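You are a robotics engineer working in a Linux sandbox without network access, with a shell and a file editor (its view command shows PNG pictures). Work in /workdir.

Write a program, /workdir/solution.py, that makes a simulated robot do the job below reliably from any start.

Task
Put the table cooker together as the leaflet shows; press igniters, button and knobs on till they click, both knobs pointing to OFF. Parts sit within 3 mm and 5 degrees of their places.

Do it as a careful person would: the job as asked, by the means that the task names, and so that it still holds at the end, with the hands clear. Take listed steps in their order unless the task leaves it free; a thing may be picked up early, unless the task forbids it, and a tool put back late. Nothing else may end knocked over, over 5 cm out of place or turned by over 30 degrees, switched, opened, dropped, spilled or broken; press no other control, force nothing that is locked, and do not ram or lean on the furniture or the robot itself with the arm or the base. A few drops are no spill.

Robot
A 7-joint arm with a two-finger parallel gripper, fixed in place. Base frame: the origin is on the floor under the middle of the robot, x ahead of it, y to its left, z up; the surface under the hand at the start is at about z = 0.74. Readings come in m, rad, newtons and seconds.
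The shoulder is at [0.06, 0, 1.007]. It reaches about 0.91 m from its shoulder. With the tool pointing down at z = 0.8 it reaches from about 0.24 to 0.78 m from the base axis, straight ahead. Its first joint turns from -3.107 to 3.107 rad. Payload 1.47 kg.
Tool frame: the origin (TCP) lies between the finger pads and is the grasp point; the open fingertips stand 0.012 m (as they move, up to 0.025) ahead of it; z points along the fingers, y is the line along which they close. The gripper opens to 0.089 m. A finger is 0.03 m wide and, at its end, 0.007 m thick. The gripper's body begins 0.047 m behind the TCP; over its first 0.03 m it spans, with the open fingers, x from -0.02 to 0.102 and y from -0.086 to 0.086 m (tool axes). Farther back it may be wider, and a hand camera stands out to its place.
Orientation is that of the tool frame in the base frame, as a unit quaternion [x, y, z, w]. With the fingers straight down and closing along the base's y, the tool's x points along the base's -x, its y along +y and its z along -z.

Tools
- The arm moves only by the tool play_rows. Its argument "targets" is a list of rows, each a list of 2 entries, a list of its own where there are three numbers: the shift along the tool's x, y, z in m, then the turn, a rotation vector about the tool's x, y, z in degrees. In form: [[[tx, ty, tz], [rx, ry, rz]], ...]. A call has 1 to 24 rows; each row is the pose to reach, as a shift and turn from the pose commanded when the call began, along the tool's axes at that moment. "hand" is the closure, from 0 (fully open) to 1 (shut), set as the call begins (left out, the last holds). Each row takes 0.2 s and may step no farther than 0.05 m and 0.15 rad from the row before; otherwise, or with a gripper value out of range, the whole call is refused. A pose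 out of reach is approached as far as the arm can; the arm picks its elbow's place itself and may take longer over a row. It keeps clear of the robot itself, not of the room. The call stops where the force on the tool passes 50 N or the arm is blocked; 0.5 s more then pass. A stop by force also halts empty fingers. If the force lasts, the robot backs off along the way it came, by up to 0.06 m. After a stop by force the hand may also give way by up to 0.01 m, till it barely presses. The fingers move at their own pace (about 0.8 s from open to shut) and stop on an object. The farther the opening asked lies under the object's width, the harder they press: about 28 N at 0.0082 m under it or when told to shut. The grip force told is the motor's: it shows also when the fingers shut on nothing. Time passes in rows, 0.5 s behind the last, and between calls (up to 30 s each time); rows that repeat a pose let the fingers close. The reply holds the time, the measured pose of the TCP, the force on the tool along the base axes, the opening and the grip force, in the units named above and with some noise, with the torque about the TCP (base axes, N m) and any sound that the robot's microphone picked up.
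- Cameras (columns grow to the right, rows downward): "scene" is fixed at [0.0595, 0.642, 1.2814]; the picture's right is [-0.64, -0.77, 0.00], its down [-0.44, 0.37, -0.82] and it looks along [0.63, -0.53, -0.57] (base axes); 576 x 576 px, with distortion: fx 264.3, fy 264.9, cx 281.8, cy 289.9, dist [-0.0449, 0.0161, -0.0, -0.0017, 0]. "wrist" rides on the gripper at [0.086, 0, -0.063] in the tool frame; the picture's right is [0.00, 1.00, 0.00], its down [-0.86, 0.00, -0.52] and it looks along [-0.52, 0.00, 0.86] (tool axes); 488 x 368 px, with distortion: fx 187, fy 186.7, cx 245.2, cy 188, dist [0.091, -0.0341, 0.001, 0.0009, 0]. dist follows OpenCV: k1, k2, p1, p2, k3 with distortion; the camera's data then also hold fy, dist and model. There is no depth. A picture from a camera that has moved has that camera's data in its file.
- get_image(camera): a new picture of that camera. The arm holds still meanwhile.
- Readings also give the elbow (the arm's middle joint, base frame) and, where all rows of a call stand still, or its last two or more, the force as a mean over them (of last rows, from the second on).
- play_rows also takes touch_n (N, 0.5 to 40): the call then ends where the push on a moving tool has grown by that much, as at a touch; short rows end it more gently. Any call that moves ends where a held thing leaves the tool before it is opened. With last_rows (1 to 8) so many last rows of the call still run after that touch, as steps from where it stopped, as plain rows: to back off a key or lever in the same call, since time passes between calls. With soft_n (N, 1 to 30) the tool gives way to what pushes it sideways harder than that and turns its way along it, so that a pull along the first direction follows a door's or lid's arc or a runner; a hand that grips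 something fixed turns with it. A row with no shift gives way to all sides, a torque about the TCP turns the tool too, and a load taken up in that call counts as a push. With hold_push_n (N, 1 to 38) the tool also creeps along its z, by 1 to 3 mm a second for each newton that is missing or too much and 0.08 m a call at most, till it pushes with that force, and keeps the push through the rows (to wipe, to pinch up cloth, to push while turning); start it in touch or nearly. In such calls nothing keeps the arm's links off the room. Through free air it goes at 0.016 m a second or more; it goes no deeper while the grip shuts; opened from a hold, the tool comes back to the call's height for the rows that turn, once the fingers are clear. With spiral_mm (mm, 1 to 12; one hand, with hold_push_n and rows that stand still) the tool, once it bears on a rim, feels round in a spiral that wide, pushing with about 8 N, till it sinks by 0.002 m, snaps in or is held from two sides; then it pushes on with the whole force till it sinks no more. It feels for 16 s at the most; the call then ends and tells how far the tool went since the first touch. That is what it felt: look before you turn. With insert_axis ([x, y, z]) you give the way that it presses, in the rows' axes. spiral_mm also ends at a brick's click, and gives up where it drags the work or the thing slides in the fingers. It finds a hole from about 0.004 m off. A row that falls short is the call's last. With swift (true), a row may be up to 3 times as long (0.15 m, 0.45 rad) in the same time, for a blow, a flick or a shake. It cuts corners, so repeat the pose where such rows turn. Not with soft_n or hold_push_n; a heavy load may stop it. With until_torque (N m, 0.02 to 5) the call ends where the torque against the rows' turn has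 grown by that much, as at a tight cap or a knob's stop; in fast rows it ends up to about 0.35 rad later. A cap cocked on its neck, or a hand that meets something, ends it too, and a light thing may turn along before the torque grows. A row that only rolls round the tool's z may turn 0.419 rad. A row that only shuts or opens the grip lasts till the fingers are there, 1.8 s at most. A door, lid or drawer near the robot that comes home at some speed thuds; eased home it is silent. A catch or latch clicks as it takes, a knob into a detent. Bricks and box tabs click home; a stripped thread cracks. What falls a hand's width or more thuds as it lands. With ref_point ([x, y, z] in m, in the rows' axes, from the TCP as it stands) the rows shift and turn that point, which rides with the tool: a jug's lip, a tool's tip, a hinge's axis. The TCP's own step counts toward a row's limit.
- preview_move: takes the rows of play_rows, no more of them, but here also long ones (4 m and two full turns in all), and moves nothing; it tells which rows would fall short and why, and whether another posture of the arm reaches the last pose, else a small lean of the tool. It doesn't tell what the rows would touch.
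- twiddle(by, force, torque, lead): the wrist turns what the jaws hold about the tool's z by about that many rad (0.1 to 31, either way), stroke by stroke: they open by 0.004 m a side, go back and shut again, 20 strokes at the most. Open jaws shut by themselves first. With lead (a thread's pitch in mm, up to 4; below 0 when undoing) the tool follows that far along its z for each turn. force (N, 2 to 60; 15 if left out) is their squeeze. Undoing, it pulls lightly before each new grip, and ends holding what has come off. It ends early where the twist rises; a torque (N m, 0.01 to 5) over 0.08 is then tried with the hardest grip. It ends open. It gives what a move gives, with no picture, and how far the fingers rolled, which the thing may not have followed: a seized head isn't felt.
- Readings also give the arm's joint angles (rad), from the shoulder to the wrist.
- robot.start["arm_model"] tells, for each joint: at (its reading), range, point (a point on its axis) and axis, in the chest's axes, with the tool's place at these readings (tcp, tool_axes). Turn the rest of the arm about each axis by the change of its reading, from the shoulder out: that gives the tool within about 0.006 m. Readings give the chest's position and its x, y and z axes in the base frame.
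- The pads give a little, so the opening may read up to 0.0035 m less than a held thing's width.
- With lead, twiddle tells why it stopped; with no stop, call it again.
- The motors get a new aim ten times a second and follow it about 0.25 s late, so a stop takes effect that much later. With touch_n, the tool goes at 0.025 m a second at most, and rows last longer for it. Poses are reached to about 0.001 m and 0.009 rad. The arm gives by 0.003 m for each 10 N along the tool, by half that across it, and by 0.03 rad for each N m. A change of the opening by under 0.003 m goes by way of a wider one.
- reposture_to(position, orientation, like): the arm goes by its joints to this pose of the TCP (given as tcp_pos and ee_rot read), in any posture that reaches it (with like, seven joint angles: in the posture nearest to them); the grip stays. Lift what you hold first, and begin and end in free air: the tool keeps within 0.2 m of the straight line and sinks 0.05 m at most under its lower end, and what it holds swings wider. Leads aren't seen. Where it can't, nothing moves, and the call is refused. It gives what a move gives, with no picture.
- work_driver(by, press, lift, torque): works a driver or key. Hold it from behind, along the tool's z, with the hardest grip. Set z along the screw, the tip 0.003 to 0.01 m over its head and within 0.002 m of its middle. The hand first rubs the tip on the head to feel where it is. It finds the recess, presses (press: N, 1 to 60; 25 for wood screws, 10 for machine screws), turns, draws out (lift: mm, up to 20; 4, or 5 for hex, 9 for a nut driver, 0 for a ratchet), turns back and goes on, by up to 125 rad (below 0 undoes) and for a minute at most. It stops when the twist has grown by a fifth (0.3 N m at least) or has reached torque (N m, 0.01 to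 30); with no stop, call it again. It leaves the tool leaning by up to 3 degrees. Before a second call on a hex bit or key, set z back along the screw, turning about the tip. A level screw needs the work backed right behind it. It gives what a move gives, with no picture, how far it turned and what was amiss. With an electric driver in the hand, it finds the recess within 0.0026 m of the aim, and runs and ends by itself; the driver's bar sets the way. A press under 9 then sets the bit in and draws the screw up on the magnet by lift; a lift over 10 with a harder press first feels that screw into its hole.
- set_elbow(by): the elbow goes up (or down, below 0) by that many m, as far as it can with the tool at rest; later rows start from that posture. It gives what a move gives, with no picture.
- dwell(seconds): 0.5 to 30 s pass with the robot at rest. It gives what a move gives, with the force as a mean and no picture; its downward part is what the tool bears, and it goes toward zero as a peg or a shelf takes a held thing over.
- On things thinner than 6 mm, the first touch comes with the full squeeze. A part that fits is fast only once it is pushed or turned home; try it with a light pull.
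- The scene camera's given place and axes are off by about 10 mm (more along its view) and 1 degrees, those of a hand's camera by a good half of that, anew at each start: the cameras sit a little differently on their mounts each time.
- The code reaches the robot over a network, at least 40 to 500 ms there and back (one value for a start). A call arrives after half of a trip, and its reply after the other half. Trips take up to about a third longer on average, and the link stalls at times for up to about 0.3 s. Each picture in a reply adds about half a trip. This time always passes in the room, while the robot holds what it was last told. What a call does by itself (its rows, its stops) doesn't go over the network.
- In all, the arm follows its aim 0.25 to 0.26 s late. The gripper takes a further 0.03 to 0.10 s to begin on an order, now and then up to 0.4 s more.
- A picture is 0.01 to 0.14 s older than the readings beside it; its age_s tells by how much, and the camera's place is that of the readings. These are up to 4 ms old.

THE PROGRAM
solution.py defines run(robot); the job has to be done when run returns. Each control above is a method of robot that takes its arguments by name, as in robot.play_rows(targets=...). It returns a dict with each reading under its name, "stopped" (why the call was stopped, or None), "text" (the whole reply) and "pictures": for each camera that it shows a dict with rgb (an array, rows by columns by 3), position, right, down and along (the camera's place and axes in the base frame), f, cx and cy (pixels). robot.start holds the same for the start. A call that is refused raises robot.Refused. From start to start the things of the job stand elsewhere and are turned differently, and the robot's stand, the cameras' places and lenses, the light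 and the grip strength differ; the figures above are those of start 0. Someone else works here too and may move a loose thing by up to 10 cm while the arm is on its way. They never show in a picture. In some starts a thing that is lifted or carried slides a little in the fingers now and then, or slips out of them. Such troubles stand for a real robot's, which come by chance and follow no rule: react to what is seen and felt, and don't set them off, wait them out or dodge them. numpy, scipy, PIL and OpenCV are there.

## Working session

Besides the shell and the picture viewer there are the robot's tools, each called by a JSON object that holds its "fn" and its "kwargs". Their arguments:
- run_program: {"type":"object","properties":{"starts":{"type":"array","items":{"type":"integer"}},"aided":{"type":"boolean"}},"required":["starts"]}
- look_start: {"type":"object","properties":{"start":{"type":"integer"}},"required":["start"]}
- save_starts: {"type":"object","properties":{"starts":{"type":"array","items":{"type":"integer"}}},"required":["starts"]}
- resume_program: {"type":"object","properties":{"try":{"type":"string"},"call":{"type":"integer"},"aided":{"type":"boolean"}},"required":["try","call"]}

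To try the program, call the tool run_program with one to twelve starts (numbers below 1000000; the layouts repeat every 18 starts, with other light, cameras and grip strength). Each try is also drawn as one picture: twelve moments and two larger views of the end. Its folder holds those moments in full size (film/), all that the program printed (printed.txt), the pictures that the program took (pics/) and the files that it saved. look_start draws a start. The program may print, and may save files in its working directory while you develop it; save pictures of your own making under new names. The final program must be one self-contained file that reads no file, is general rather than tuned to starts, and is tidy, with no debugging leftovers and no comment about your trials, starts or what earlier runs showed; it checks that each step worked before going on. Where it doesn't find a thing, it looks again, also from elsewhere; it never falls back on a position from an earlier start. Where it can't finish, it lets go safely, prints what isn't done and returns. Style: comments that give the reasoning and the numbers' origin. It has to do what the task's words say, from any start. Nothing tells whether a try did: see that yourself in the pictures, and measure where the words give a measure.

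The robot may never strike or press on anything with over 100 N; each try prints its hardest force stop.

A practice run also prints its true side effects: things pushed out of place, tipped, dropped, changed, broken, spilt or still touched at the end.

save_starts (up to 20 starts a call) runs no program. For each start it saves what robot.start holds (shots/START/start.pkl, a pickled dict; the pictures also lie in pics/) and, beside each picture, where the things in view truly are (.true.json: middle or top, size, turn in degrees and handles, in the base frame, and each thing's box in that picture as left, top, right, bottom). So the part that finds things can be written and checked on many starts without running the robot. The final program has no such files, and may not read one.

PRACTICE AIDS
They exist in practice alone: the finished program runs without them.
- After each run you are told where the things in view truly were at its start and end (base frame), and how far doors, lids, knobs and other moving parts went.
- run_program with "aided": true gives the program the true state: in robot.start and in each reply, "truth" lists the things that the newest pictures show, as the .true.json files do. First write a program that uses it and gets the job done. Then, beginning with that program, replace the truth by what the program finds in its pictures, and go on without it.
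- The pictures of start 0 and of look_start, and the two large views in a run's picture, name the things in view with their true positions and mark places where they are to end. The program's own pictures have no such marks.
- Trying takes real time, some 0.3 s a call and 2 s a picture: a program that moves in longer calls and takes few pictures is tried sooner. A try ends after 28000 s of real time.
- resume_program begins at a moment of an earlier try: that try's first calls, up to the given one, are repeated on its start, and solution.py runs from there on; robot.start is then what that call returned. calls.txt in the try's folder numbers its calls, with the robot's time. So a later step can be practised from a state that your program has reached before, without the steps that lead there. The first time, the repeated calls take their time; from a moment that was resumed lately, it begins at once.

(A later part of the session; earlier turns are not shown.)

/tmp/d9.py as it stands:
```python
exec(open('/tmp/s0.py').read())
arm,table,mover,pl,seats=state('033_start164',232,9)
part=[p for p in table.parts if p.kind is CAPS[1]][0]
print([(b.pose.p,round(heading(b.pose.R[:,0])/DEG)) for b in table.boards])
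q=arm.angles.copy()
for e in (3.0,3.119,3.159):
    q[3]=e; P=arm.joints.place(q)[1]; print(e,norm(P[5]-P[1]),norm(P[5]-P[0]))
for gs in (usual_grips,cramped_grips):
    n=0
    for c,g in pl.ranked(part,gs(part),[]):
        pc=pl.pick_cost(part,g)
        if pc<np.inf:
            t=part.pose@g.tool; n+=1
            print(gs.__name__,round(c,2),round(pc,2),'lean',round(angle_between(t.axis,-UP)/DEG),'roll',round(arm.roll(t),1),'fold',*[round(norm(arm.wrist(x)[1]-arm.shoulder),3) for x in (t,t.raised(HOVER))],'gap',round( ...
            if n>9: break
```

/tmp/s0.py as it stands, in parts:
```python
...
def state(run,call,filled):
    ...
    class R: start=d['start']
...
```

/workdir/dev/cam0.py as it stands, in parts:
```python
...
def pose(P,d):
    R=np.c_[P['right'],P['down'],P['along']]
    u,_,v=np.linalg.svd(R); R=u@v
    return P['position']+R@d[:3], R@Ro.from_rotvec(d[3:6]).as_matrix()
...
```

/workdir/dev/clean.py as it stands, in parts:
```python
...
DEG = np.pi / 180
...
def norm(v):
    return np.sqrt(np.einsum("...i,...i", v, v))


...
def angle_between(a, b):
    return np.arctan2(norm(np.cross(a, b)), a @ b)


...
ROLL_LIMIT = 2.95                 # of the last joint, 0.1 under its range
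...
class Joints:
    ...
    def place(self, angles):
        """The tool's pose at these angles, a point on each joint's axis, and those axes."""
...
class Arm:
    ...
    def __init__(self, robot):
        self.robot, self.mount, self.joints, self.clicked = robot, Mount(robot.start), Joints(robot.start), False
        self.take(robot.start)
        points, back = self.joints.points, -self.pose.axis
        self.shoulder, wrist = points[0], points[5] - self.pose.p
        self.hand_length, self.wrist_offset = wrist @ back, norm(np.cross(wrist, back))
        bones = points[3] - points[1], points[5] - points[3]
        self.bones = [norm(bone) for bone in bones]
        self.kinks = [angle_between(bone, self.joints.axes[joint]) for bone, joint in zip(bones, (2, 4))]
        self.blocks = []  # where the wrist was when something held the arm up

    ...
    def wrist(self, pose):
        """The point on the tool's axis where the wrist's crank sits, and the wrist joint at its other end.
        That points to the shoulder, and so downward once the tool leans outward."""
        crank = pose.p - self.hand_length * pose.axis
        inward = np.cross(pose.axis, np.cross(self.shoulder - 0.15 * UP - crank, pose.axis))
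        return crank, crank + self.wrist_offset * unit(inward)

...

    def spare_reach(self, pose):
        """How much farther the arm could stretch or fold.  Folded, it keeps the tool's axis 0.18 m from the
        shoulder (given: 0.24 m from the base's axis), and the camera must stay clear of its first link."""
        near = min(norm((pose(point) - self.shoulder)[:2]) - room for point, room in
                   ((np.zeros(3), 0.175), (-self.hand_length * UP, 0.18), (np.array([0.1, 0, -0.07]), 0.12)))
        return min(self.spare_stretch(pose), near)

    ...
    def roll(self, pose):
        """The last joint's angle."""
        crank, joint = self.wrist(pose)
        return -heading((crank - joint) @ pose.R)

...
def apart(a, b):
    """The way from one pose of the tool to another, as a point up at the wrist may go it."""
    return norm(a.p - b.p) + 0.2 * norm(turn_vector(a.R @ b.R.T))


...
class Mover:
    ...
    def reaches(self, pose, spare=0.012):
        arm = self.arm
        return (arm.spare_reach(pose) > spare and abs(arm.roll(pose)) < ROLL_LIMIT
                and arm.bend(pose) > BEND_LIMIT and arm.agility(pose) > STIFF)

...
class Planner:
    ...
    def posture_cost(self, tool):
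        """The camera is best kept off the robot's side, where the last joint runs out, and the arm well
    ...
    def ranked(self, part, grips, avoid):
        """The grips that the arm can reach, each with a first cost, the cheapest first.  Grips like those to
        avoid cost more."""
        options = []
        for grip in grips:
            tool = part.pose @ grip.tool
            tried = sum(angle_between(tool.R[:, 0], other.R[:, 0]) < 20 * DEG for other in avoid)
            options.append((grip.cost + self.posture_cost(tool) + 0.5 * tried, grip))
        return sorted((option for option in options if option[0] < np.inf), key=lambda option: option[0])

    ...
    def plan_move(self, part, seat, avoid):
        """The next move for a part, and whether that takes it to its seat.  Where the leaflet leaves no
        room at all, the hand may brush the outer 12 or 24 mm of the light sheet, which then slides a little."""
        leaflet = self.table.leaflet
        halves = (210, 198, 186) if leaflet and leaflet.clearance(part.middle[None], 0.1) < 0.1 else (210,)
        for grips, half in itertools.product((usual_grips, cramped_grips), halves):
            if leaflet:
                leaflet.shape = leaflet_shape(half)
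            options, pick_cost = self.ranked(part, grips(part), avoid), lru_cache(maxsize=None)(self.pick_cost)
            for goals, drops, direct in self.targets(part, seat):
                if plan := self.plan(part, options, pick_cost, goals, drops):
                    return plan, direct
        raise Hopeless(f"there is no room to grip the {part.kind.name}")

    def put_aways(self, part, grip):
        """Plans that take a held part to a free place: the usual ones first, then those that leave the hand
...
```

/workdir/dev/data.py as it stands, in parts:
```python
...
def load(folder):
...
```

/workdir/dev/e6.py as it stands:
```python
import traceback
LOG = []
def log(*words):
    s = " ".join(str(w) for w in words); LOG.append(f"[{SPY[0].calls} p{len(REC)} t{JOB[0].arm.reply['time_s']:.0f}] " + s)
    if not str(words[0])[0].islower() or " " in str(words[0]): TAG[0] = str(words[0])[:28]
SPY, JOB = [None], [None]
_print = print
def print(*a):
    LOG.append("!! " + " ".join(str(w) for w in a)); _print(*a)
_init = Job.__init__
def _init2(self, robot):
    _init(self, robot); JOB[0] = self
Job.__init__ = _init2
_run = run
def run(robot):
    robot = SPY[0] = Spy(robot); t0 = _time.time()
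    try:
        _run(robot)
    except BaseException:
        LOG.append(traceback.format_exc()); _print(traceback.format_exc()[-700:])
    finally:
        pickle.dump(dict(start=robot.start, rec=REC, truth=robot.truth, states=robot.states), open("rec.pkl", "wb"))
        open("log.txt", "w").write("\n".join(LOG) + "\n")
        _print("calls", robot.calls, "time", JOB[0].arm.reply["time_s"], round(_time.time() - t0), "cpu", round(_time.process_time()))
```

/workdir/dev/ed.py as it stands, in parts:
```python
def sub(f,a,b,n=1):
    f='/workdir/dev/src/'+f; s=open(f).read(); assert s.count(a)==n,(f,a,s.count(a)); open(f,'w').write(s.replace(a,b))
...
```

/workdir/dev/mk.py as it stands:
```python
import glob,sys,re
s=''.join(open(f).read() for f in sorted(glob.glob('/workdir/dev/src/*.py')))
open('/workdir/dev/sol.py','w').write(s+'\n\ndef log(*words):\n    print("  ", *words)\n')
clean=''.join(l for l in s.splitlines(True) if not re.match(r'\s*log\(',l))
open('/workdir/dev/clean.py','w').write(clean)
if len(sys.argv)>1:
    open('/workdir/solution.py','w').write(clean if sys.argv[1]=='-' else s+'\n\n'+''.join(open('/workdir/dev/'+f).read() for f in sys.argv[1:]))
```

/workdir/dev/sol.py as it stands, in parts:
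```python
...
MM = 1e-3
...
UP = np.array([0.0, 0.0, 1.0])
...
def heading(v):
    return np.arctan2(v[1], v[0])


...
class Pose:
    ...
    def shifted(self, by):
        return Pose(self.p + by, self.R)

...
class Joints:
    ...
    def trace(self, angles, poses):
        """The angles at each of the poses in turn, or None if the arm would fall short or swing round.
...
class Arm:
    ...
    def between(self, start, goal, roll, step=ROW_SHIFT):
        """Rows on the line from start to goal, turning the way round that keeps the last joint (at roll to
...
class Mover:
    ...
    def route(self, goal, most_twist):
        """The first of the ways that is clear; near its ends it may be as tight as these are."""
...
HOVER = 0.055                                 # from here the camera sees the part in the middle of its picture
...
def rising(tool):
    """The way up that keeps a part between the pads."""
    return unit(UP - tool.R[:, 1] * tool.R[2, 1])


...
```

```bash
cd /workdir/dev; export OMP_NUM_THREADS=1 OPENBLAS_NUM_THREADS=1; cat > /tmp/p1.py <<'EOF'
from ed import *
sub('d_arm.py','''        self.blocks = []  # where''','''        folded = self.joints.place(np.where(np.arange(7) == 3, self.joints.limits[1], self.angles))[1]
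        self.folded = norm(folded[5] - self.shoulder)  # the elbow's range lets the wrist come no nearer
        self.blocks = []  # where''')
sub('d_arm.py','''    def spare_reach(self, pose):
        """How much farther the arm could stretch or fold.  Folded, it keeps the tool's axis 0.18 m from the
        shoulder (given: 0.24 m from the base's axis), and the camera must stay clear of its first link."""''','''    def spare_fold(self, pose):
        return norm(self.wrist(pose)[1] - self.shoulder) - self.folded

    def spare_reach(self, pose):
        """How much farther out or in the hand could go.  The arm keeps the tool's axis 0.18 m from the
        shoulder (given: 0.24 m from the base's axis), and the camera must stay clear of its first link."""''')
sub('e_table.py','''        return (arm.spare_reach(pose) > spare and abs(arm.roll(pose)) < ROLL_LIMIT
''','''        return (arm.spare_reach(pose) > spare and arm.spare_fold(pose) > spare / 4 and abs(arm.roll(pose)) < ROLL_LIMIT
''')
sub('h_grips.py','''        avoid cost more."""
        options = []
        for grip in grips:
            tool = part.pose @ grip.tool
            tried = sum(angle_between(tool.R[:, 0], other.R[:, 0]) < 20 * DEG for other in avoid)
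            options.append((grip.cost + self.posture_cost(tool) + 0.5 * tried, grip))
''','''        avoid cost more, and one that has failed twice on the same spot is left out."""
        options = []
        for grip in grips:
            tool = part.pose @ grip.tool
            tried = [other for other in avoid if angle_between(tool.R[:, 0], other.R[:, 0]) < 20 * DEG]
            if sum(apart(tool, other) < 0.015 for other in tried) < 2:
                options.append((grip.cost + self.posture_cost(tool) + 0.5 * len(tried), grip))
''')
sub('h_grips.py','''                    return plan, direct
        raise Hopeless''','''                    return plan, direct
        if avoid:
            return self.plan_move(part, seat, [])
        raise Hopeless''')
EOF
PYTHONPATH=.:$PYTHONPATH python3 /tmp/p1.py; python3 mk.py; awk 'length>120' clean.py; PYTHONPATH=.:$PYTHONPATH timeout 500 python3 /tmp/d9.py; cat /tmp/d8.py; cat data.py; ls ../runs | tail -60
```

```text
[(array([0.444, 0.45 , 0.74 ]), 0), (array([ 0.44 , -0.186,  0.74 ]), 0)]
3.0 0.1809921951873522 0.1809921951873522
3.119 0.14571500277371305 0.14571500277371305
3.159 0.13400545411528247 0.13400545411528247
usual_grips 1.24 0.21 lean 40 roll -1.5 fold 0.16 0.158 gap 5.5
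usual_grips 1.25 0.21 lean 40 roll -1.7 fold 0.196 0.197 gap 5.5
usual_grips 1.44 0.21 lean 48 roll -1.6 fold 0.179 0.173 gap 5.5
usual_grips 1.44 0.21 lean 48 roll -1.8 fold 0.218 0.215 gap 5.5
usual_grips 1.79 0.22 lean 56 roll -1.7 fold 0.2 0.19 gap 5.5
usual_grips 1.8 0.22 lean 56 roll -1.8 fold 0.243 0.236 gap 5.5
usual_grips 1.8 0.22 lean 56 roll -2.0 fold 0.284 0.279 gap 5.5
usual_grips 1.89 0.22 lean 56 roll 1.6 fold 0.168 0.155 gap 5.5
usual_grips 2.2 0.22 lean 64 roll 1.7 fold 0.191 0.174 gap 5.5
usual_grips 2.2 0.23 lean 64 roll -1.8 fold 0.224 0.21 gap 5.5
cramped_grips 0.06 0.19 lean 0 roll 1.5 fold 0.152 0.164 gap 3.0
cramped_grips 0.07 0.19 lean 0 roll -1.7 fold 0.152 0.164 gap 3.0
cramped_grips 0.11 0.28 lean 0 roll 0.7 fold 0.149 0.161 gap 3.0
cramped_grips 0.12 0.27 lean 0 roll -0.9 fold 0.155 0.167 gap 3.0
cramped_grips 0.12 1.31 lean 0 roll 1.0 fold 0.15 0.162 gap 3.0
cramped_grips 0.14 0.18 lean 0 roll 1.4 fold 0.153 0.165 gap 3.0
cramped_grips 0.14 0.19 lean 0 roll 1.5 fold 0.152 0.164 gap 3.0
cramped_grips 0.15 0.19 lean 0 roll -1.7 fold 0.152 0.164 gap 3.0
cramped_grips 0.15 0.18 lean 0 roll -1.7 fold 0.153 0.165 gap 3.0
cramped_grips 0.16 0.26 lean 0 roll 1.5 fold 0.152 0.164 gap 3.0
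from data import *
import sys
fs=sorted(glob.glob('/workdir/runs/0[123]*/rec.pkl'))[::-1][:30]
for f in fs[int(sys.argv[1])::2]:
    f=f[:-8]
    try: d,mount,W,table,T=setup(f)
    except Exception as e: print(f,'skip'); continue
    area = table.cooker.pose(grid(0.31, 0.56, 2.5 * MM) + [0.06, 0, -0.045])
    parts=sightings(KINDS,W[6:15]+W[:6],table,area,table.screens())
    print(f[-12:],len(parts),'inv',[(p.kind.name,round(p.score,2)) for p in parts if p.pose.inverted],'missing',[k.name for k in KINDS if sum(p.kind is k for p in parts)<k.count],[round(max([p.score for p in parts if p.kind is k],default=0),2).item() for k in BODIES],flush=True)
from sol import *
import pickle, glob, os, time
def runs():
    return {int(d.split('start')[1]):d for d in sorted(glob.glob('/workdir/runs/00[67]_start*'))}
def merged_truth(d):
    out=[]
    for T in [d['start'].get('truth') or []]+[t for _,t in d['truth']]:
        for t in T:
            if not any(o['name']==t['name'] and norm(np.array(o['centre'])-t['centre'])<0.003 for o in out): out.append(t)
    return out
def load(folder):
    d=pickle.load(open(folder+'/rec.pkl','rb')); mount=Mount(d['start'])
    views=[View(r['picture'],mount,r['reply']) if r['wrist'] else View(r['picture']) for r in d['rec']]
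    first=[View(d['start']['pictures']['scene']),View(d['start']['pictures']['wrist'],mount,d['start'])]
    cache=folder+'/cal.pkl'
    if os.path.exists(cache): mount.reported,mount.bias,mount.error,cooker=pickle.load(open(cache,'rb'))
    else:
        cooker=calibrate(mount,[v for v in views if v.mount][:6],spot_cooker(first,0.8)[0]); pickle.dump((mount.reported,mount.bias,mount.error,cooker),open(cache,'wb'))
    for v in views+first: v.update()
    sc=[]
    for view in [v for v in views if v.mount][:6]:
        points, tangents, _ = seen_edges(COOKER, cooker, view, ())
        offsets, good = find_edges(view, *image_normals(view, view.camera.inverse() @ cooker, points, tangents), 2); sc+=list(np.abs(offsets[good]))
    mount.slack=np.clip(2*np.percentile(sc,80),SLACK,1.1)
    return d,mount,first,views,cooker,merged_truth(d) if 'truth' in d else []
def setup(folder):
    d,mount,first,views,cooker,T=load(folder)
    table=Table(); table.cooker=Body(COOKER,cooker); table.frame=cooker; table.z=cooker.p[2]-COOKER_HEIGHT
    cache=folder+'/tab.pkl'
    if os.path.exists(cache): L,table.grey,B=pickle.load(open(cache,'rb'))
    else:
        table.leaflet=Body(LEAFLET,spot_leaflet(first+views[:6],cooker)); fit_leaflet(views[:15],table); L=table.leaflet.pose
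        table.grey=table_grey(views[6:15],table); B=[b.pose for b in find_boards(views[6:15],table)]
        pickle.dump((L,table.grey,B),open(cache,'wb'))
    table.leaflet=Body(LEAFLET,L); table.boards=[Body(BOARD,b) for b in B]
    return d,mount,views,table,T
021_start119
023_start102
024_start102
025_start102
026_start120
026_start126
026_start127
026_start128
026_start129
026_start130
026_start131
026_start132
026_start137
027_start133
027_start134
027_start135
027_start136
027_start138
027_start139
027_start140
027_start150
027_start155
028_start141
028_start142
028_start143
028_start144
028_start145
028_start146
028_start147
028_start148
028_start149
029_start151
029_start152
029_start153
029_start154
029_start156
029_start157
029_start158
029_start168
029_start173
030_start134
030_start141
030_start152
030_start158
031_start158
032_start131
032_start133
032_start140
032_start146
032_start147
032_start158
033_start159
033_start160
033_start161
033_start162
033_start163
033_start164
033_start174
033_start186
033_start191
```

```bash
cd /workdir/dev; export OMP_NUM_THREADS=1 OPENBLAS_NUM_THREADS=1; cat > /tmp/d10.py <<'EOF'
exec(open('/tmp/s0.py').read())
import sys
by={}
for f in sorted(glob.glob('/workdir/runs/0[23]*/rec.pkl')):
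    r=f.split('/')[-2]
    if r[:3] in('030','031','032'): continue
    by[int(r.split('start')[1])%18]=r
for L in sorted(by)[int(sys.argv[1])::2]:
    arm,table,mover,pl,seats=state(by[L],30,0)
    out=[]
    for seat in seats:
        c=[p for p in table.parts if p.kind is seat.kind and not p.seat]
        if not c: out.append(seat.name+' none'); continue
        part=max(c,key=lambda p:p.score)
        R=norm((part.pose.p-arm.shoulder)[:2])
        if R<0.36:
            try:
                plan,direct=pl.plan_move(part,seat,[])
                t=part.pose@plan.grip.tool
                try:
                    arm.width=plan.grip.ready
                    path=mover.route(t.shifted(HOVER*rising(t)),1.9); q=arm.joints.trace(arm.angles,path)
                    ok='ok' if arm.joints.trace(q[-1],arm.between(path[-1],t,q[-1][6],0.01)) else 'NODOWN'
                except NoWay: ok='NOWAY'
                lean=round(angle_between(t.axis,-UP)/DEG)
                if ok!='ok' or not direct or arm.spare_fold(t)<0.03 or lean>25: out.append((seat.name,round(float(R),3),direct,lean,round(arm.spare_fold(t)/MM),ok))
            except Hopeless as e: out.append((seat.name,'HOPELESS'))
        part.pose=table.cooker.pose@seat.pose; part.seat=seat; seat.part=part
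    print(L,by[L],out,flush=True)
EOF
for i in 0 1; do PYTHONPATH=.:$PYTHONPATH timeout 560 python3 /tmp/d10.py $i > /tmp/o$i.txt 2>&1 & done; wait; cat /tmp/o0.txt /tmp/o1.txt
```

```text
0 033_start162 []
2 033_start164 [('small flame cap', 0.228, False, 40, 14, 'ok'), ('left gas knob', 0.227, True, 0, 6, 'ok')]
4 028_start148 []
6 033_start186 [('large flame cap', 0.217, True, 9, 17, 'ok')]
8 029_start152 [('right igniter', 0.244, True, 0, 23, 'ok'), ('small flame crown', 0.25, True, 0, 28, 'ok')]
12 033_start174 []
15 033_start159 [('right igniter', 0.251, True, 0, 30, 'ok'), ('left gas knob', 0.213, True, 10, 3, 'ok'), ('spark button', 0.226, True, 0, 5, 'ok')]
17 033_start161 [('left igniter', 0.225, True, 0, 3, 'ok'), ('large flame cap', 0.253, True, 6, 25, 'ok')]
1 033_start163 [('left gas knob', 0.24, True, 0, 19, 'ok'), ('right gas knob', 0.303, True, 32, 9, 'ok'), ('spark button', 0.251, True, 0, 29, 'ok')]
3 028_start147 []
5 026_start131 []
7 027_start133 []
11 033_start191 []
14 027_start140 [('left igniter', 0.246, True, 0, 25, 'ok'), ('right igniter', 0.277, True, 10, 20, 'ok'), ('right gas knob', 0.22, True, 21, 13, 'ok')]
16 033_start160 []
```

```bash
cd /workdir/dev; export OMP_NUM_THREADS=1 OPENBLAS_NUM_THREADS=1; cat > /tmp/d11.py <<'EOF'
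from data import *
by={}
for f in sorted(glob.glob('/workdir/runs/*/cal.pkl')):
    r=f.split('/')[-2]; s=int(r.split('start')[1])
    try: c=pickle.load(open(f,'rb'))[-1]
    except Exception as e: continue
    if c is not None: by.setdefault(s%18,{})[s]=(round(c.p[0]*1000),round(c.p[1]*1000),round(heading(c.R[:,0])/DEG))
for L in sorted(by): print(L,by[L])
EOF
PYTHONPATH=.:$PYTHONPATH timeout 100 python3 /tmp/d11.py; ls /workdir/shots | wc -l; ls /workdir/shots | tr '\n' ' '
```

```text
0 {0: (548, 184, 0), 72: (548, 184, 0), 126: (548, 184, 0), 162: (548, 184, 0)}
1 {1: (448, 34, 0), 55: (448, 34, 0), 73: (448, 34, 0), 127: (448, 34, 0), 163: (448, 34, 0)}
2 {2: (448, 134, 0), 74: (448, 134, 0), 128: (448, 134, 0), 146: (448, 134, 0), 164: (448, 134, 0)}
3 {3: (328, 376, 45), 75: (328, 376, 45), 129: (328, 376, 45), 147: (328, 376, 45)}
4 {4: (548, 84, 0), 58: (548, 84, 0), 76: (548, 84, 0), 130: (548, 84, 0), 148: (548, 84, 0)}
5 {5: (498, 134, 0), 23: (498, 134, 0), 59: (498, 134, 0), 77: (498, 134, 0), 131: (498, 134, 0)}
6 {6: (448, -166, 0), 24: (448, -165, 0), 42: (448, -166, 0), 60: (448, -166, 0), 78: (448, -166, 0), 132: (448, -166, 0), 150: (448, -166, 0), 186: (448, -166, 0)}
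7 {7: (363, 411, 45), 61: (363, 412, 45), 133: (363, 411, 45)}
8 {8: (448, 134, 0), 26: (448, 134, 0), 62: (448, 134, 0), 80: (448, 134, 0), 134: (448, 134, 0), 152: (448, 134, 0)}
9 {9: (498, 134, 0), 63: (498, 134, 0), 81: (498, 135, 0), 135: (498, 134, 0)}
10 {10: (448, 34, 0), 82: (448, 34, 0), 136: (448, 34, 0)}
11 {11: (498, 235, 0), 29: (498, 234, 0), 47: (498, 234, 0), 65: (498, 234, 0), 83: (498, 234, 0), 137: (498, 234, 0), 155: (498, 234, 0), 191: (498, 234, 0)}
12 {12: (498, 134, 0), 84: (498, 134, 0), 120: (498, 134, 0), 138: (498, 134, 0), 174: (498, 134, 0)}
13 {13: (498, 234, 0), 31: (498, 234, 0), 49: (498, 234, 0), 139: (498, 234, 0)}
14 {14: (448, 134, 0), 32: (448, 135, 0), 50: (448, 134, 0), 140: (448, 134, 0), 158: (448, 134, 0)}
15 {15: (448, 34, 0), 87: (448, 34, 0), 141: (448, 34, 0), 159: (448, 34, 0)}
16 {16: (328, 447, 45), 142: (329, 447, 45), 160: (328, 447, 45)}
17 {17: (270, -364, -45), 89: (270, -364, -45), 161: (270, -363, -45)}
21
0 1 10 102 11 115 119 12 13 14 15 16 17 2 3 4 5 6 7 8 9 
```

```bash
cd /workdir/dev; python3 mk.py rec.py e6.py; cp -r src src_bak10
```

```text
(no output)
```

{"fn": "run_program", "kwargs": {"starts": [182,177,179,176,181,171,172,175,170]}}

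```text
start 182: the program ran to its end; ended at 970 s after 557 calls; force stops 0; side effects: ringcooker knob0 on the floor; picture: runs/034_start182/film.png
truly, at the start (base frame, m): table cooker middle [0.455, 0.134, 0.774], turned -90.0 degrees; drip ring middle [0.565, 0.591, 0.753], turned 148.0 degrees; large burner body middle [0.52, 0.439, 0.761], turned 94.0 degrees; large flame crown middle [0.722, 0.377, 0.746], turned -92.0 degrees; large flame cap middle [0.444, 0.397, 0.754], turned -36.0 degrees; pan support middle [0.333, 0.553, 0.769], turned 21.0 degrees; drip ring middle [0.596, -0.221, 0.754], turned -127.0 degrees; small burner body middle [0.379, -0.081, 0.761], turned 158.0 degrees; small flame crown middle [0.286, 0.212, 0.746], turned 95.0 degrees; small flame cap middle [0.286, -0.023, 0.746], turned 126.0 degrees; pan support middle [0.405, -0.267, 0.769], turned 71.0 degrees; igniter middle [0.378, 0.386, 0.758], turned 86.0 degrees; gas knob middle [0.248, 0.405, 0.751], turned 81.0 degrees; igniter middle [0.408, -0.145, 0.758], turned -113.0 degrees; gas knob middle [0.271, 0.085, 0.751], turned -160.0 degrees; spark button middle [0.484, -0.119, 0.755], turned 100.0 degrees
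truly, at the end (base frame, m): table cooker middle [0.455, 0.134, 0.774], turned -90.0 degrees; drip ring middle [0.47, 0.218, 0.795], turned 88.0 degrees; large burner body middle [0.47, 0.22, 0.799], turned 104.0 degrees; large flame crown middle [0.47, 0.219, 0.814], turned -76.0 degrees; large flame cap middle [0.469, 0.219, 0.82], turned -52.0 degrees; pan support middle [0.471, 0.22, 0.813], turned 0.0 degrees; drip ring middle [0.471, 0.048, 0.795], turned -98.0 degrees; small burner body middle [0.47, 0.049, 0.799], turned 178.0 degrees; small flame crown middle [0.469, 0.048, 0.814], turned 72.0 degrees; small flame cap middle [0.469, 0.047, 0.82], turned 65.0 degrees; pan support middle [0.471, 0.048, 0.813], turned 90.0 degrees; igniter middle [0.441, 0.219, 0.797], turned 39.0 degrees; igniter middle [0.441, 0.049, 0.797], turned -85.0 degrees; gas knob middle [0.366, 0.219, 0.811], turned -90.0 degrees; spark button middle [0.484, -0.119, 0.755], turned 100.0 degrees; yellow prep board middle [0.439, -0.185, 0.747], turned -90.0 degrees
large burner body: it slipped out of the fingers
right gas knob: it didn't go into its place
No loose gas knob is known; looking over the table again.
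right gas knob: the fingers closed to 0 mm instead of 31 mm
No loose gas knob is known; looking over the table again.
No loose gas knob is known; looking over the table again.
Stopping: there is no room to grip the gas knob
Not done: right gas knob, spark button.
calls 557 time 969.5 1473 cpu 217

start 177: the program ran to its end; ended at 733 s after 408 calls; force stops 0; side effects: none; picture: runs/034_start177/film.png
truly, at the start (base frame, m): table cooker middle [0.455, 0.034, 0.774], turned -90.0 degrees; drip ring middle [0.58, 0.467, 0.754], turned 168.0 degrees; large burner body middle [0.504, 0.259, 0.761], turned 146.0 degrees; large flame crown middle [0.72, 0.311, 0.746], turned -104.0 degrees; large flame cap middle [0.417, 0.264, 0.754], turned -90.0 degrees; pan support middle [0.335, 0.407, 0.769], turned -169.0 degrees; drip ring middle [0.558, -0.422, 0.753], turned 129.0 degrees; small burner body middle [0.593, -0.228, 0.761], turned -14.0 degrees; small flame crown middle [0.712, -0.287, 0.746], turned -50.0 degrees; small flame cap middle [0.421, -0.214, 0.754], turned -91.0 degrees; pan support middle [0.388, -0.352, 0.769], turned 4.0 degrees; igniter middle [0.245, 0.294, 0.75], turned -70.0 degrees; gas knob middle [0.257, 0.081, 0.751], turned 15.0 degrees; igniter middle [0.31, -0.029, 0.75], turned -173.0 degrees; gas knob middle [0.322, -0.181, 0.759], turned -42.0 degrees; spark button middle [0.285, 0.023, 0.747], turned 72.0 degrees
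truly, at the end (base frame, m): table cooker middle [0.455, 0.034, 0.774], turned -90.0 degrees; drip ring middle [0.47, 0.12, 0.795], turned 153.0 degrees; large burner body middle [0.47, 0.119, 0.799], turned 130.0 degrees; large flame crown middle [0.469, 0.119, 0.814], turned -119.0 degrees; large flame cap middle [0.469, 0.119, 0.82], turned -120.0 degrees; pan support middle [0.47, 0.12, 0.813], turned 90.0 degrees; drip ring middle [0.471, -0.051, 0.795], turned 159.0 degrees; small burner body middle [0.47, -0.051, 0.799], turned 15.0 degrees; small flame crown middle [0.47, -0.051, 0.814], turned -48.0 degrees; small flame cap middle [0.471, -0.05, 0.82], turned -61.0 degrees; pan support middle [0.471, -0.051, 0.813], turned 90.0 degrees; igniter middle [0.441, -0.051, 0.797], turned -159.0 degrees; gas knob middle [0.366, 0.119, 0.811], turned -90.0 degrees; gas knob middle [0.366, -0.051, 0.811], turned -90.0 degrees; spark button middle [0.366, 0.034, 0.808], turned 71.0 degrees; table cooker leaflet middle [0.742, -0.019, 0.873], turned -90.0 degrees
small flame crown: the fingers closed to 0 mm instead of 44 mm
The cooker is assembled.
calls 408 time 732.3 1061 cpu 46

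start 179: the program ran to its end; ended at 612 s after 412 calls; force stops 0; side effects: none; picture: runs/034_start179/film.png
truly, at the start (base frame, m): table cooker middle [0.275, -0.368, 0.774], turned -135.0 degrees; drip ring middle [0.593, -0.171, 0.754], turned -135.0 degrees; large burner body middle [0.528, -0.296, 0.761], turned -135.0 degrees; large flame crown middle [0.692, -0.309, 0.746], turned 81.0 degrees; large flame cap middle [0.302, -0.066, 0.751], turned 120.0 degrees; pan support middle [0.459, 0.039, 0.765], turned 164.0 degrees; drip ring middle [0.102, -0.724, 0.754], turned 151.0 degrees; small burner body middle [0.078, -0.595, 0.761], turned -112.0 degrees; small flame crown middle [0.173, -0.588, 0.754], turned 12.0 degrees; small flame cap middle [-0.001, -0.365, 0.747], turned -41.0 degrees; pan support middle [-0.075, -0.584, 0.769], turned 148.0 degrees; igniter middle [0.179, -0.231, 0.75], turned 62.0 degrees; gas knob middle [0.506, -0.241, 0.759], turned 58.0 degrees; igniter middle [0.16, -0.201, 0.75], turned -22.0 degrees; gas knob middle [0.069, -0.344, 0.751], turned -24.0 degrees; spark button middle [0.144, -0.255, 0.747], turned 21.0 degrees
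truly, at the end (base frame, m): table cooker middle [0.275, -0.368, 0.774], turned -135.0 degrees; drip ring middle [0.346, -0.32, 0.795], turned -165.0 degrees; large burner body middle [0.346, -0.319, 0.799], turned -150.0 degrees; large flame crown middle [0.345, -0.32, 0.814], turned 65.0 degrees; large flame cap middle [0.345, -0.32, 0.82], turned 121.0 degrees; pan support middle [0.346, -0.32, 0.813], turned 135.0 degrees; drip ring middle [0.226, -0.438, 0.795], turned -150.0 degrees; small flame crown middle [0.225, -0.44, 0.814], turned 27.0 degrees; small flame cap middle [0.225, -0.44, 0.82], turned -41.0 degrees; pan support middle [0.225, -0.44, 0.813], turned -135.0 degrees; igniter middle [0.325, -0.298, 0.797], turned 76.0 degrees; gas knob middle [0.152, -0.365, 0.811], turned -135.0 degrees; igniter middle [0.205, -0.418, 0.797], turned -7.0 degrees; spark button middle [0.212, -0.305, 0.808], turned 20.0 degrees; yellow prep board middle [0.045, -0.584, 0.747], turned -135.0 degrees; table cooker leaflet middle [0.481, -0.574, 0.873], turned -136.0 degrees
The cooker is assembled.
calls 412 time 611.7 994 cpu 44

start 176: the program ran to its end; ended at 556 s after 376 calls; force stops 0; side effects: none; picture: runs/034_start176/film.png
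truly, at the start (base frame, m): table cooker middle [0.455, 0.134, 0.774], turned -90.0 degrees; drip ring middle [0.54, 0.499, 0.754], turned -90.0 degrees; large burner body middle [0.683, 0.392, 0.753], turned -27.0 degrees; large flame crown middle [0.663, 0.516, 0.746], turned 71.0 degrees; large flame cap middle [0.49, 0.363, 0.754], turned -25.0 degrees; pan support middle [0.31, 0.582, 0.765], turned -153.0 degrees; drip ring middle [0.62, -0.28, 0.753], turned 95.0 degrees; small burner body middle [0.689, -0.171, 0.753], turned -105.0 degrees; small flame crown middle [0.369, -0.173, 0.754], turned 36.0 degrees; small flame cap middle [0.57, -0.122, 0.754], turned 28.0 degrees; pan support middle [0.392, -0.297, 0.769], turned -83.0 degrees; igniter middle [0.28, 0.11, 0.75], turned 112.0 degrees; gas knob middle [0.571, 0.39, 0.759], turned 64.0 degrees; igniter middle [0.258, -0.193, 0.75], turned 143.0 degrees; gas knob middle [0.275, -0.041, 0.756], turned -12.0 degrees; spark button middle [0.325, -0.089, 0.755], turned 14.0 degrees
truly, at the end (base frame, m): table cooker middle [0.455, 0.134, 0.774], turned -90.0 degrees; drip ring middle [0.468, 0.219, 0.795], turned -104.0 degrees; large burner body middle [0.47, 0.219, 0.799], turned -73.0 degrees; large flame crown middle [0.47, 0.218, 0.814], turned 86.0 degrees; large flame cap middle [0.469, 0.218, 0.82], turned -40.0 degrees; pan support middle [0.47, 0.219, 0.813], turned -180.0 degrees; drip ring middle [0.47, 0.049, 0.795], turned 126.0 degrees; small flame crown middle [0.47, 0.049, 0.814], turned 66.0 degrees; small flame cap middle [0.47, 0.049, 0.82], turned 40.0 degrees; pan support middle [0.47, 0.049, 0.813], turned 0.0 degrees; gas knob middle [0.365, 0.219, 0.811], turned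 -90.0 degrees; gas knob middle [0.366, 0.049, 0.811], turned -90.0 degrees; spark button middle [0.366, 0.134, 0.808], turned 57.0 degrees; table cooker leaflet middle [0.754, 0.114, 0.873], turned -85.0 degrees; yellow prep board middle [0.445, -0.181, 0.747], turned -90.0 degrees
The cooker is assembled.
calls 376 time 555.7 880 cpu 45

start 181: the program ran to its end; ended at 697 s after 396 calls; force stops 0; side effects: none; picture: runs/034_start181/film.png
truly, at the start (base frame, m): table cooker middle [0.455, 0.034, 0.774], turned -90.0 degrees; drip ring middle [0.54, 0.399, 0.754], turned -90.0 degrees; large burner body middle [0.505, 0.282, 0.761], turned 83.0 degrees; large flame crown middle [0.671, 0.39, 0.746], turned -124.0 degrees; large flame cap middle [0.417, 0.264, 0.754], turned -90.0 degrees; pan support middle [0.338, 0.464, 0.765], turned -22.0 degrees; drip ring middle [0.622, -0.334, 0.754], turned -125.0 degrees; small burner body middle [0.689, -0.217, 0.753], turned 68.0 degrees; small flame crown middle [0.466, -0.209, 0.754], turned 35.0 degrees; small flame cap middle [0.497, -0.387, 0.754], turned -56.0 degrees; pan support middle [0.328, -0.405, 0.765], turned -82.0 degrees; igniter middle [0.257, 0.171, 0.75], turned -17.0 degrees; gas knob middle [0.264, 0.218, 0.757], turned -130.0 degrees; igniter middle [0.243, -0.182, 0.75], turned 13.0 degrees; gas knob middle [0.282, -0.091, 0.751], turned -115.0 degrees; spark button middle [0.298, 0.078, 0.747], turned -173.0 degrees
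truly, at the end (base frame, m): table cooker middle [0.455, 0.034, 0.774], turned -90.0 degrees; drip ring middle [0.469, 0.119, 0.795], turned -116.0 degrees; large burner body middle [0.47, 0.119, 0.799], turned 67.0 degrees; large flame crown middle [0.471, 0.119, 0.814], turned -140.0 degrees; large flame cap middle [0.47, 0.119, 0.82], turned -120.0 degrees; pan support middle [0.471, 0.12, 0.813], turned -90.0 degrees; drip ring middle [0.471, -0.051, 0.795], turned -96.0 degrees; small burner body middle [0.47, -0.051, 0.799], turned 146.0 degrees; small flame crown middle [0.47, -0.051, 0.814], turned 65.0 degrees; small flame cap middle [0.471, -0.052, 0.82], turned -10.0 degrees; pan support middle [0.471, -0.052, 0.813], turned 0.0 degrees; gas knob middle [0.366, -0.051, 0.811], turned -89.0 degrees; igniter middle [0.441, -0.051, 0.797], turned 58.0 degrees; gas knob middle [0.366, 0.119, 0.811], turned -90.0 degrees; spark button middle [0.366, 0.034, 0.808], turned -173.0 degrees; yellow prep board middle [0.445, -0.281, 0.747], turned -90.0 degrees
right gas knob: there is no clear way for the arm
The cooker is assembled.
calls 396 time 696.3 996 cpu 44

start 171: the program ran to its end; ended at 526 s after 398 calls; force stops 0; side effects: none; picture: runs/034_start171/film.png
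truly, at the start (base frame, m): table cooker middle [0.505, 0.134, 0.774], turned -90.0 degrees; drip ring middle [0.599, 0.586, 0.753], turned -76.0 degrees; large burner body middle [0.546, 0.418, 0.761], turned 153.0 degrees; large flame crown middle [0.374, 0.4, 0.754], turned 9.0 degrees; large flame cap middle [0.452, 0.391, 0.754], turned 179.0 degrees; pan support middle [0.434, 0.54, 0.769], turned -10.0 degrees; drip ring middle [0.582, -0.246, 0.754], turned -87.0 degrees; small burner body middle [0.619, -0.132, 0.761], turned 110.0 degrees; small flame crown middle [0.711, -0.145, 0.746], turned -74.0 degrees; small flame cap middle [0.484, -0.181, 0.754], turned 174.0 degrees; pan support middle [0.354, -0.303, 0.765], turned -162.0 degrees; igniter middle [0.305, 0.406, 0.75], turned 119.0 degrees; gas knob middle [0.333, 0.225, 0.751], turned -39.0 degrees; igniter middle [0.348, -0.188, 0.758], turned -97.0 degrees; gas knob middle [0.554, -0.118, 0.759], turned 59.0 degrees; spark button middle [0.623, -0.316, 0.755], turned -76.0 degrees
truly, at the end (base frame, m): table cooker middle [0.573, 0.142, 0.774], turned -90.0 degrees; drip ring middle [0.59, 0.227, 0.795], turned -137.0 degrees; large burner body middle [0.588, 0.227, 0.799], turned 135.0 degrees; large flame crown middle [0.588, 0.227, 0.814], turned -7.0 degrees; large flame cap middle [0.588, 0.226, 0.82], turned 164.0 degrees; pan support middle [0.588, 0.227, 0.813], turned -90.0 degrees; drip ring middle [0.588, 0.058, 0.795], turned -56.0 degrees; small burner body middle [0.588, 0.056, 0.799], turned 125.0 degrees; small flame crown middle [0.588, 0.056, 0.814], turned -59.0 degrees; small flame cap middle [0.588, 0.056, 0.82], turned -156.0 degrees; pan support middle [0.588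, 0.058, 0.813], turned -90.0 degrees; gas knob middle [0.485, 0.228, 0.811], turned -90.0 degrees; gas knob middle [0.484, 0.058, 0.811], turned -90.0 degrees; spark button middle [0.484, 0.143, 0.808], turned -32.0 degrees; table cooker leaflet middle [0.796, 0.164, 0.873], turned -89.0 degrees; yellow prep board middle [0.485, -0.202, 0.747], turned -87.0 degrees
The cooker is assembled.
calls 398 time 525.7 864 cpu 44

start 172: the program ran to its end; ended at 607 s after 442 calls; force stops 0; side effects: none; picture: runs/034_start172/film.png
truly, at the start (base frame, m): table cooker middle [0.455, 0.034, 0.774], turned -90.0 degrees; drip ring middle [0.591, 0.483, 0.753], turned 3.0 degrees; large burner body middle [0.447, 0.42, 0.761], turned 3.0 degrees; large flame crown middle [0.68, 0.363, 0.746], turned -98.0 degrees; large flame cap middle [0.287, 0.14, 0.746], turned -2.0 degrees; pan support middle [0.298, 0.427, 0.765], turned 109.0 degrees; drip ring middle [0.606, -0.354, 0.754], turned 89.0 degrees; small burner body middle [0.671, -0.248, 0.753], turned 13.0 degrees; small flame crown middle [0.284, -0.053, 0.746], turned 156.0 degrees; small flame cap middle [0.417, -0.196, 0.754], turned -90.0 degrees; pan support middle [0.383, -0.375, 0.769], turned -21.0 degrees; gas knob middle [0.254, 0.222, 0.751], turned -65.0 degrees; igniter middle [0.238, -0.229, 0.75], turned 148.0 degrees; gas knob middle [0.528, -0.248, 0.759], turned -66.0 degrees; spark button middle [0.325, -0.193, 0.755], turned -123.0 degrees; yellow prep board middle [0.445, -0.281, 0.747], turned -90.0 degrees
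truly, at the end (base frame, m): table cooker middle [0.455, 0.034, 0.774], turned -90.0 degrees; drip ring middle [0.47, 0.119, 0.795], turned -61.0 degrees; large flame crown middle [0.47, 0.12, 0.814], turned -85.0 degrees; large flame cap middle [0.47, 0.119, 0.82], turned -3.0 degrees; pan support middle [0.471, 0.119, 0.813], turned 90.0 degrees; drip ring middle [0.47, -0.051, 0.795], turned 130.0 degrees; small burner body middle [0.47, -0.051, 0.799], turned 28.0 degrees; small flame crown middle [0.47, -0.051, 0.814], turned 170.0 degrees; small flame cap middle [0.469, -0.05, 0.82], turned -60.0 degrees; pan support middle [0.47, -0.052, 0.813], turned 0.0 degrees; gas knob middle [0.366, 0.119, 0.811], turned -90.0 degrees; igniter middle [0.441, -0.051, 0.797], turned -162.0 degrees; gas knob middle [0.366, -0.051, 0.811], turned -90.0 degrees; spark button middle [0.366, 0.034, 0.808], turned -93.0 degrees; yellow prep board middle [0.445, -0.281, 0.747], turned -90.0 degrees; table cooker leaflet middle [0.746, 0.086, 0.873], turned -94.0 degrees
right drip ring: it slipped out of the fingers
The cooker is assembled.
calls 442 time 607.2 968 cpu 46

start 175: the program ran to its end; ended at 517 s after 381 calls; force stops 0; side effects: none; picture: runs/034_start175/film.png
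truly, at the start (base frame, m): table cooker middle [0.505, 0.234, 0.774], turned -90.0 degrees; drip ring middle [0.644, 0.639, 0.754], turned -51.0 degrees; large burner body middle [0.659, 0.499, 0.761], turned 154.0 degrees; large flame crown middle [0.553, 0.464, 0.754], turned -90.0 degrees; large flame cap middle [0.467, 0.464, 0.754], turned -90.0 degrees; pan support middle [0.387, 0.632, 0.769], turned 151.0 degrees; drip ring middle [0.661, -0.2, 0.752], turned -131.0 degrees; small burner body middle [0.632, -0.078, 0.761], turned -89.0 degrees; small flame crown middle [0.76, -0.056, 0.746], turned -140.0 degrees; small flame cap middle [0.325, 0.078, 0.746], turned -37.0 degrees; pan support middle [0.427, -0.153, 0.769], turned -94.0 degrees; igniter middle [0.384, 0.488, 0.758], turned -34.0 degrees; gas knob middle [0.308, 0.358, 0.751], turned -179.0 degrees; igniter middle [0.314, -0.19, 0.75], turned 178.0 degrees; gas knob middle [0.348, 0.188, 0.751], turned 66.0 degrees; spark button middle [0.328, 0.238, 0.747], turned -74.0 degrees
truly, at the end (base frame, m): table cooker middle [0.505, 0.234, 0.774], turned -90.0 degrees; drip ring middle [0.52, 0.32, 0.795], turned -49.0 degrees; large burner body middle [0.52, 0.319, 0.799], turned 138.0 degrees; large flame crown middle [0.52, 0.319, 0.814], turned -105.0 degrees; large flame cap middle [0.52, 0.319, 0.82], turned -105.0 degrees; pan support middle [0.521, 0.32, 0.813], turned 90.0 degrees; drip ring middle [0.52, 0.149, 0.795], turned -86.0 degrees; small burner body middle [0.52, 0.149, 0.799], turned -60.0 degrees; small flame crown middle [0.52, 0.149, 0.814], turned -80.0 degrees; small flame cap middle [0.519, 0.149, 0.82], turned 23.0 degrees; pan support middle [0.521, 0.15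, 0.813], turned -90.0 degrees; igniter middle [0.491, 0.319, 0.797], turned -94.0 degrees; gas knob middle [0.416, 0.319, 0.811], turned -90.0 degrees; gas knob middle [0.416, 0.149, 0.811], turned -90.0 degrees; spark button middle [0.416, 0.234, 0.808], turned -74.0 degrees; table cooker leaflet middle [0.802, 0.223, 0.873], turned -88.0 degrees
small flame crown: there is no clear way for the arm
The cooker is assembled.
calls 381 time 517.1 802 cpu 41

start 170: the program ran to its end; ended at 580 s after 397 calls; force stops 0; side effects: none; picture: runs/034_start170/film.png
truly, at the start (base frame, m): table cooker middle [0.455, 0.134, 0.774], turned -90.0 degrees; drip ring middle [0.54, 0.499, 0.754], turned -90.0 degrees; large burner body middle [0.701, 0.423, 0.753], turned -53.0 degrees; large flame crown middle [0.503, 0.364, 0.754], turned -90.0 degrees; large flame cap middle [0.584, 0.349, 0.754], turned 88.0 degrees; pan support middle [0.336, 0.587, 0.765], turned -9.0 degrees; drip ring middle [0.588, -0.238, 0.754], turned -144.0 degrees; small burner body middle [0.534, -0.083, 0.761], turned 33.0 degrees; small flame crown middle [0.29, 0.097, 0.746], turned -152.0 degrees; small flame cap middle [0.258, -0.204, 0.747], turned -159.0 degrees; pan support middle [0.397, -0.319, 0.765], turned 95.0 degrees; igniter middle [0.291, 0.183, 0.75], turned 55.0 degrees; gas knob middle [0.297, 0.239, 0.751], turned 114.0 degrees; gas knob middle [0.355, -0.107, 0.759], turned 145.0 degrees; spark button middle [0.601, -0.109, 0.755], turned 113.0 degrees; green prep board middle [0.445, 0.449, 0.747], turned -90.0 degrees
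truly, at the end (base frame, m): table cooker middle [0.455, 0.134, 0.774], turned -90.0 degrees; drip ring middle [0.47, 0.22, 0.795], turned -103.0 degrees; large burner body middle [0.469, 0.22, 0.799], turned -97.0 degrees; large flame crown middle [0.47, 0.22, 0.814], turned -105.0 degrees; large flame cap middle [0.47, 0.22, 0.82], turned 87.0 degrees; pan support middle [0.469, 0.219, 0.813], turned -90.0 degrees; drip ring middle [0.47, 0.049, 0.795], turned -116.0 degrees; small burner body middle [0.47, 0.049, 0.799], turned 48.0 degrees; small flame crown middle [0.471, 0.049, 0.814], turned -165.0 degrees; small flame cap middle [0.47, 0.049, 0.82], turned -159.0 degrees; pan support middle [0.471, 0.049, 0.813], turned -180.0 degrees; gas knob middle [0.366, 0.219, 0.811], turned -90.0 degrees; gas knob middle [0.366, 0.049, 0.811], turned -90.0 degrees; spark button middle [0.366, 0.134, 0.808], turned 157.0 degrees; table cooker leaflet middle [0.742, 0.127, 0.873], turned -88.0 degrees; yellow prep board middle [0.445, -0.181, 0.747], turned -90.0 degrees
The cooker is assembled.
calls 397 time 580.2 858 cpu 41
```

```bash
cd /workdir/runs/034_start182; grep -n "gas knob" log.txt | head; awk '/left gas knob/{f=1} f' log.txt | cut -c1-220 | head -90
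```

```text
119:[370 p66 t543] left gas knob direct R 0.28 tilt 0 lean 0 0 roll -1.5 -2.5 [0.367 0.219 0.8  ]
128:[391 p69 t571] right gas knob direct R 0.47 tilt 0 lean 0 0 roll -1.8 0.2 [0.366 0.049 0.8  ]
143:!! right gas knob: it didn't go into its place
159:!! No loose gas knob is known; looking over the table again.
161:[475 p94 t729] right gas knob halt R 0.62 tilt 90 lean 20 29 roll -1.0 -0.0 [0.303 0.42  0.758]
164:!! right gas knob: the fingers closed to 0 mm instead of 31 mm
165:!! No loose gas knob is known; looking over the table again.
168:!! No loose gas knob is known; looking over the table again.
171:!! Stopping: there is no room to grip the gas knob
172:!! Not done: right gas knob, spark button.
[370 p66 t543] left gas knob direct R 0.28 tilt 0 lean 0 0 roll -1.5 -2.5 [0.367 0.219 0.8  ]
[372 p67 t548] hover [ 0.5 -0.5  0. ] 0 0.68 0.6 3
[379 p67 t556] grip 11.7 11.2 [-0.   0.7  0.2] [-0.3, 0.3, -0.8]
[383 p68 t562] in hand [0.66 0.57] [-0.2 -0.  -0.1] [ 0.2  0.9 -0.1] 0.2
[383 p68 t562] cooker [-0.3 -0.   0. ] 0.81
[385 p68 t564] over [ 0.2 -0.2 -0. ] [-0.2 -0.1 -0.2]
[386 p68 t566] touch 7.1 drop 0.0 False
[387 p68 t568] spiral [-0.3 -0.2 -0.1] True stopped in row 4: it sank and bears again, or is held from t
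[391 p69 t571] seated [-0.1 -0.7  0. ] [-2.9 -1.4 -2.6] [0.61 0.77 0.77] 1.01
[391 p69 t571] right gas knob direct R 0.47 tilt 0 lean 0 0 roll -1.8 0.2 [0.366 0.049 0.8  ]
[393 p70 t574] hover [ 0.5 -0.1  0.1] 0 0.57 0.57 3
[399 p70 t581] grip 12.0 11.2 [ 0.   0.4 -0.5] [-0.6, 0.4, 0.8]
[404 p71 t590] in hand [0.55 0.46] [1.6 0.  0.6] [0.3 2.2 0.1] 2.0
[404 p71 t590] cooker [ 0.3 -0.4 -0. ] 0.89
[408 p71 t594] over [ 0.2  0.1 -0. ] [-0.1 -0.3 -0.1]
[409 p71 t595] touch 12.9 drop 0.0 False
[412 p72 t598] in hand [0.66 0.49] [0.  0.1 0.3] [0.1 1.3 0.1] 0.5
[412 p72 t598] cooker [ 0.1 -0.7 -0. ] 0.92
[417 p72 t603] over [ 0.8 -0.5  0.1] [0.  0.2 0.4]
[418 p72 t604] touch 13.1 drop 0.0 False
[421 p73 t608] in hand [0.59 0.51] [0.  0.2 0.3] [0.1 1.4 0.2] 0.5
[421 p73 t608] cooker [ 0.1 -0.5 -0. ] 0.9
[425 p73 t612] over [-0.1 -0.2  0.2] [ 0.   0.2 -0.1]
[426 p73 t613] touch 12.8 drop 0.0 False
!! right gas knob: it didn't go into its place
[428 p73 t619] heard thud
[428 p73 t619] stop: stopped in row 12: the held thing left the tool; the commanded pose is now the measured one
[428 p73 t619] lost at [0.31  0.342 0.865] 0.0001
[429 p73 t620] heard thud
[435 p76 t630] fallen [([0.424, 0.211, 0.844], 128, -44, np.float64(0.33))]
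[441 p79 t645] cooker [ 0.1 -0.6  0. ] 0.92
[441 p79 t645] review right drip ring 3
[441 p79 t645] seated [ 0.8 -1.4  0.3] [-0. -0. -0.] [0.73 0.72 0.72] 
[441 p79 t645] review small burner body 0
[441 p79 t645] review small flame crown 0
[441 p79 t645] review small flame cap 3
[441 p79 t645] seated [ 0.9 -1.7  0.1] [-0.  0. -0.] [0.72 0.78 0.74] 
[441 p79 t645] review right pan support 3
[441 p79 t645] seated [ 1.6 -1.5  0.1] [-0. -0. -0.] [0.78 0.78 0.77] 
[447 p82 t656] fallen [([0.433, 0.202, 0.814], 104, 20, np.float64(0.28))]
!! No loose gas knob is known; looking over the table again.
[475 p94 t729] fallen [([0.537, 0.302, 0.815], 90, -90, np.float64(0.34)), ([0.542, 0.306, 0.753], 89, -90, np.float64(0.34))]
[475 p94 t729] right gas knob halt R 0.62 tilt 90 lean 20 29 roll -1.0 -0.0 [0.303 0.42  0.758]
[478 p95 t756] hover [ 0.2  0.  -0. ] 90 0.34 0.28 2
[483 p95 t763] grip 0.0 31.4 [-0.8 -0.5 -0.5] [0.2, -0.3, -0.4]
!! right gas knob: the fingers closed to 0 mm instead of 31 mm
!! No loose gas knob is known; looking over the table again.
[519 p110 t842] fallen []
[525 p113 t855] fallen []
!! No loose gas knob is known; looking over the table again.
[550 p125 t925] fallen []
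[556 p128 t937] fallen [([0.435, -0.048, 0.754], 97, -90, np.float64(0.37))]
!! Stopping: there is no room to grip the gas knob
!! Not done: right gas knob, spark button.
```

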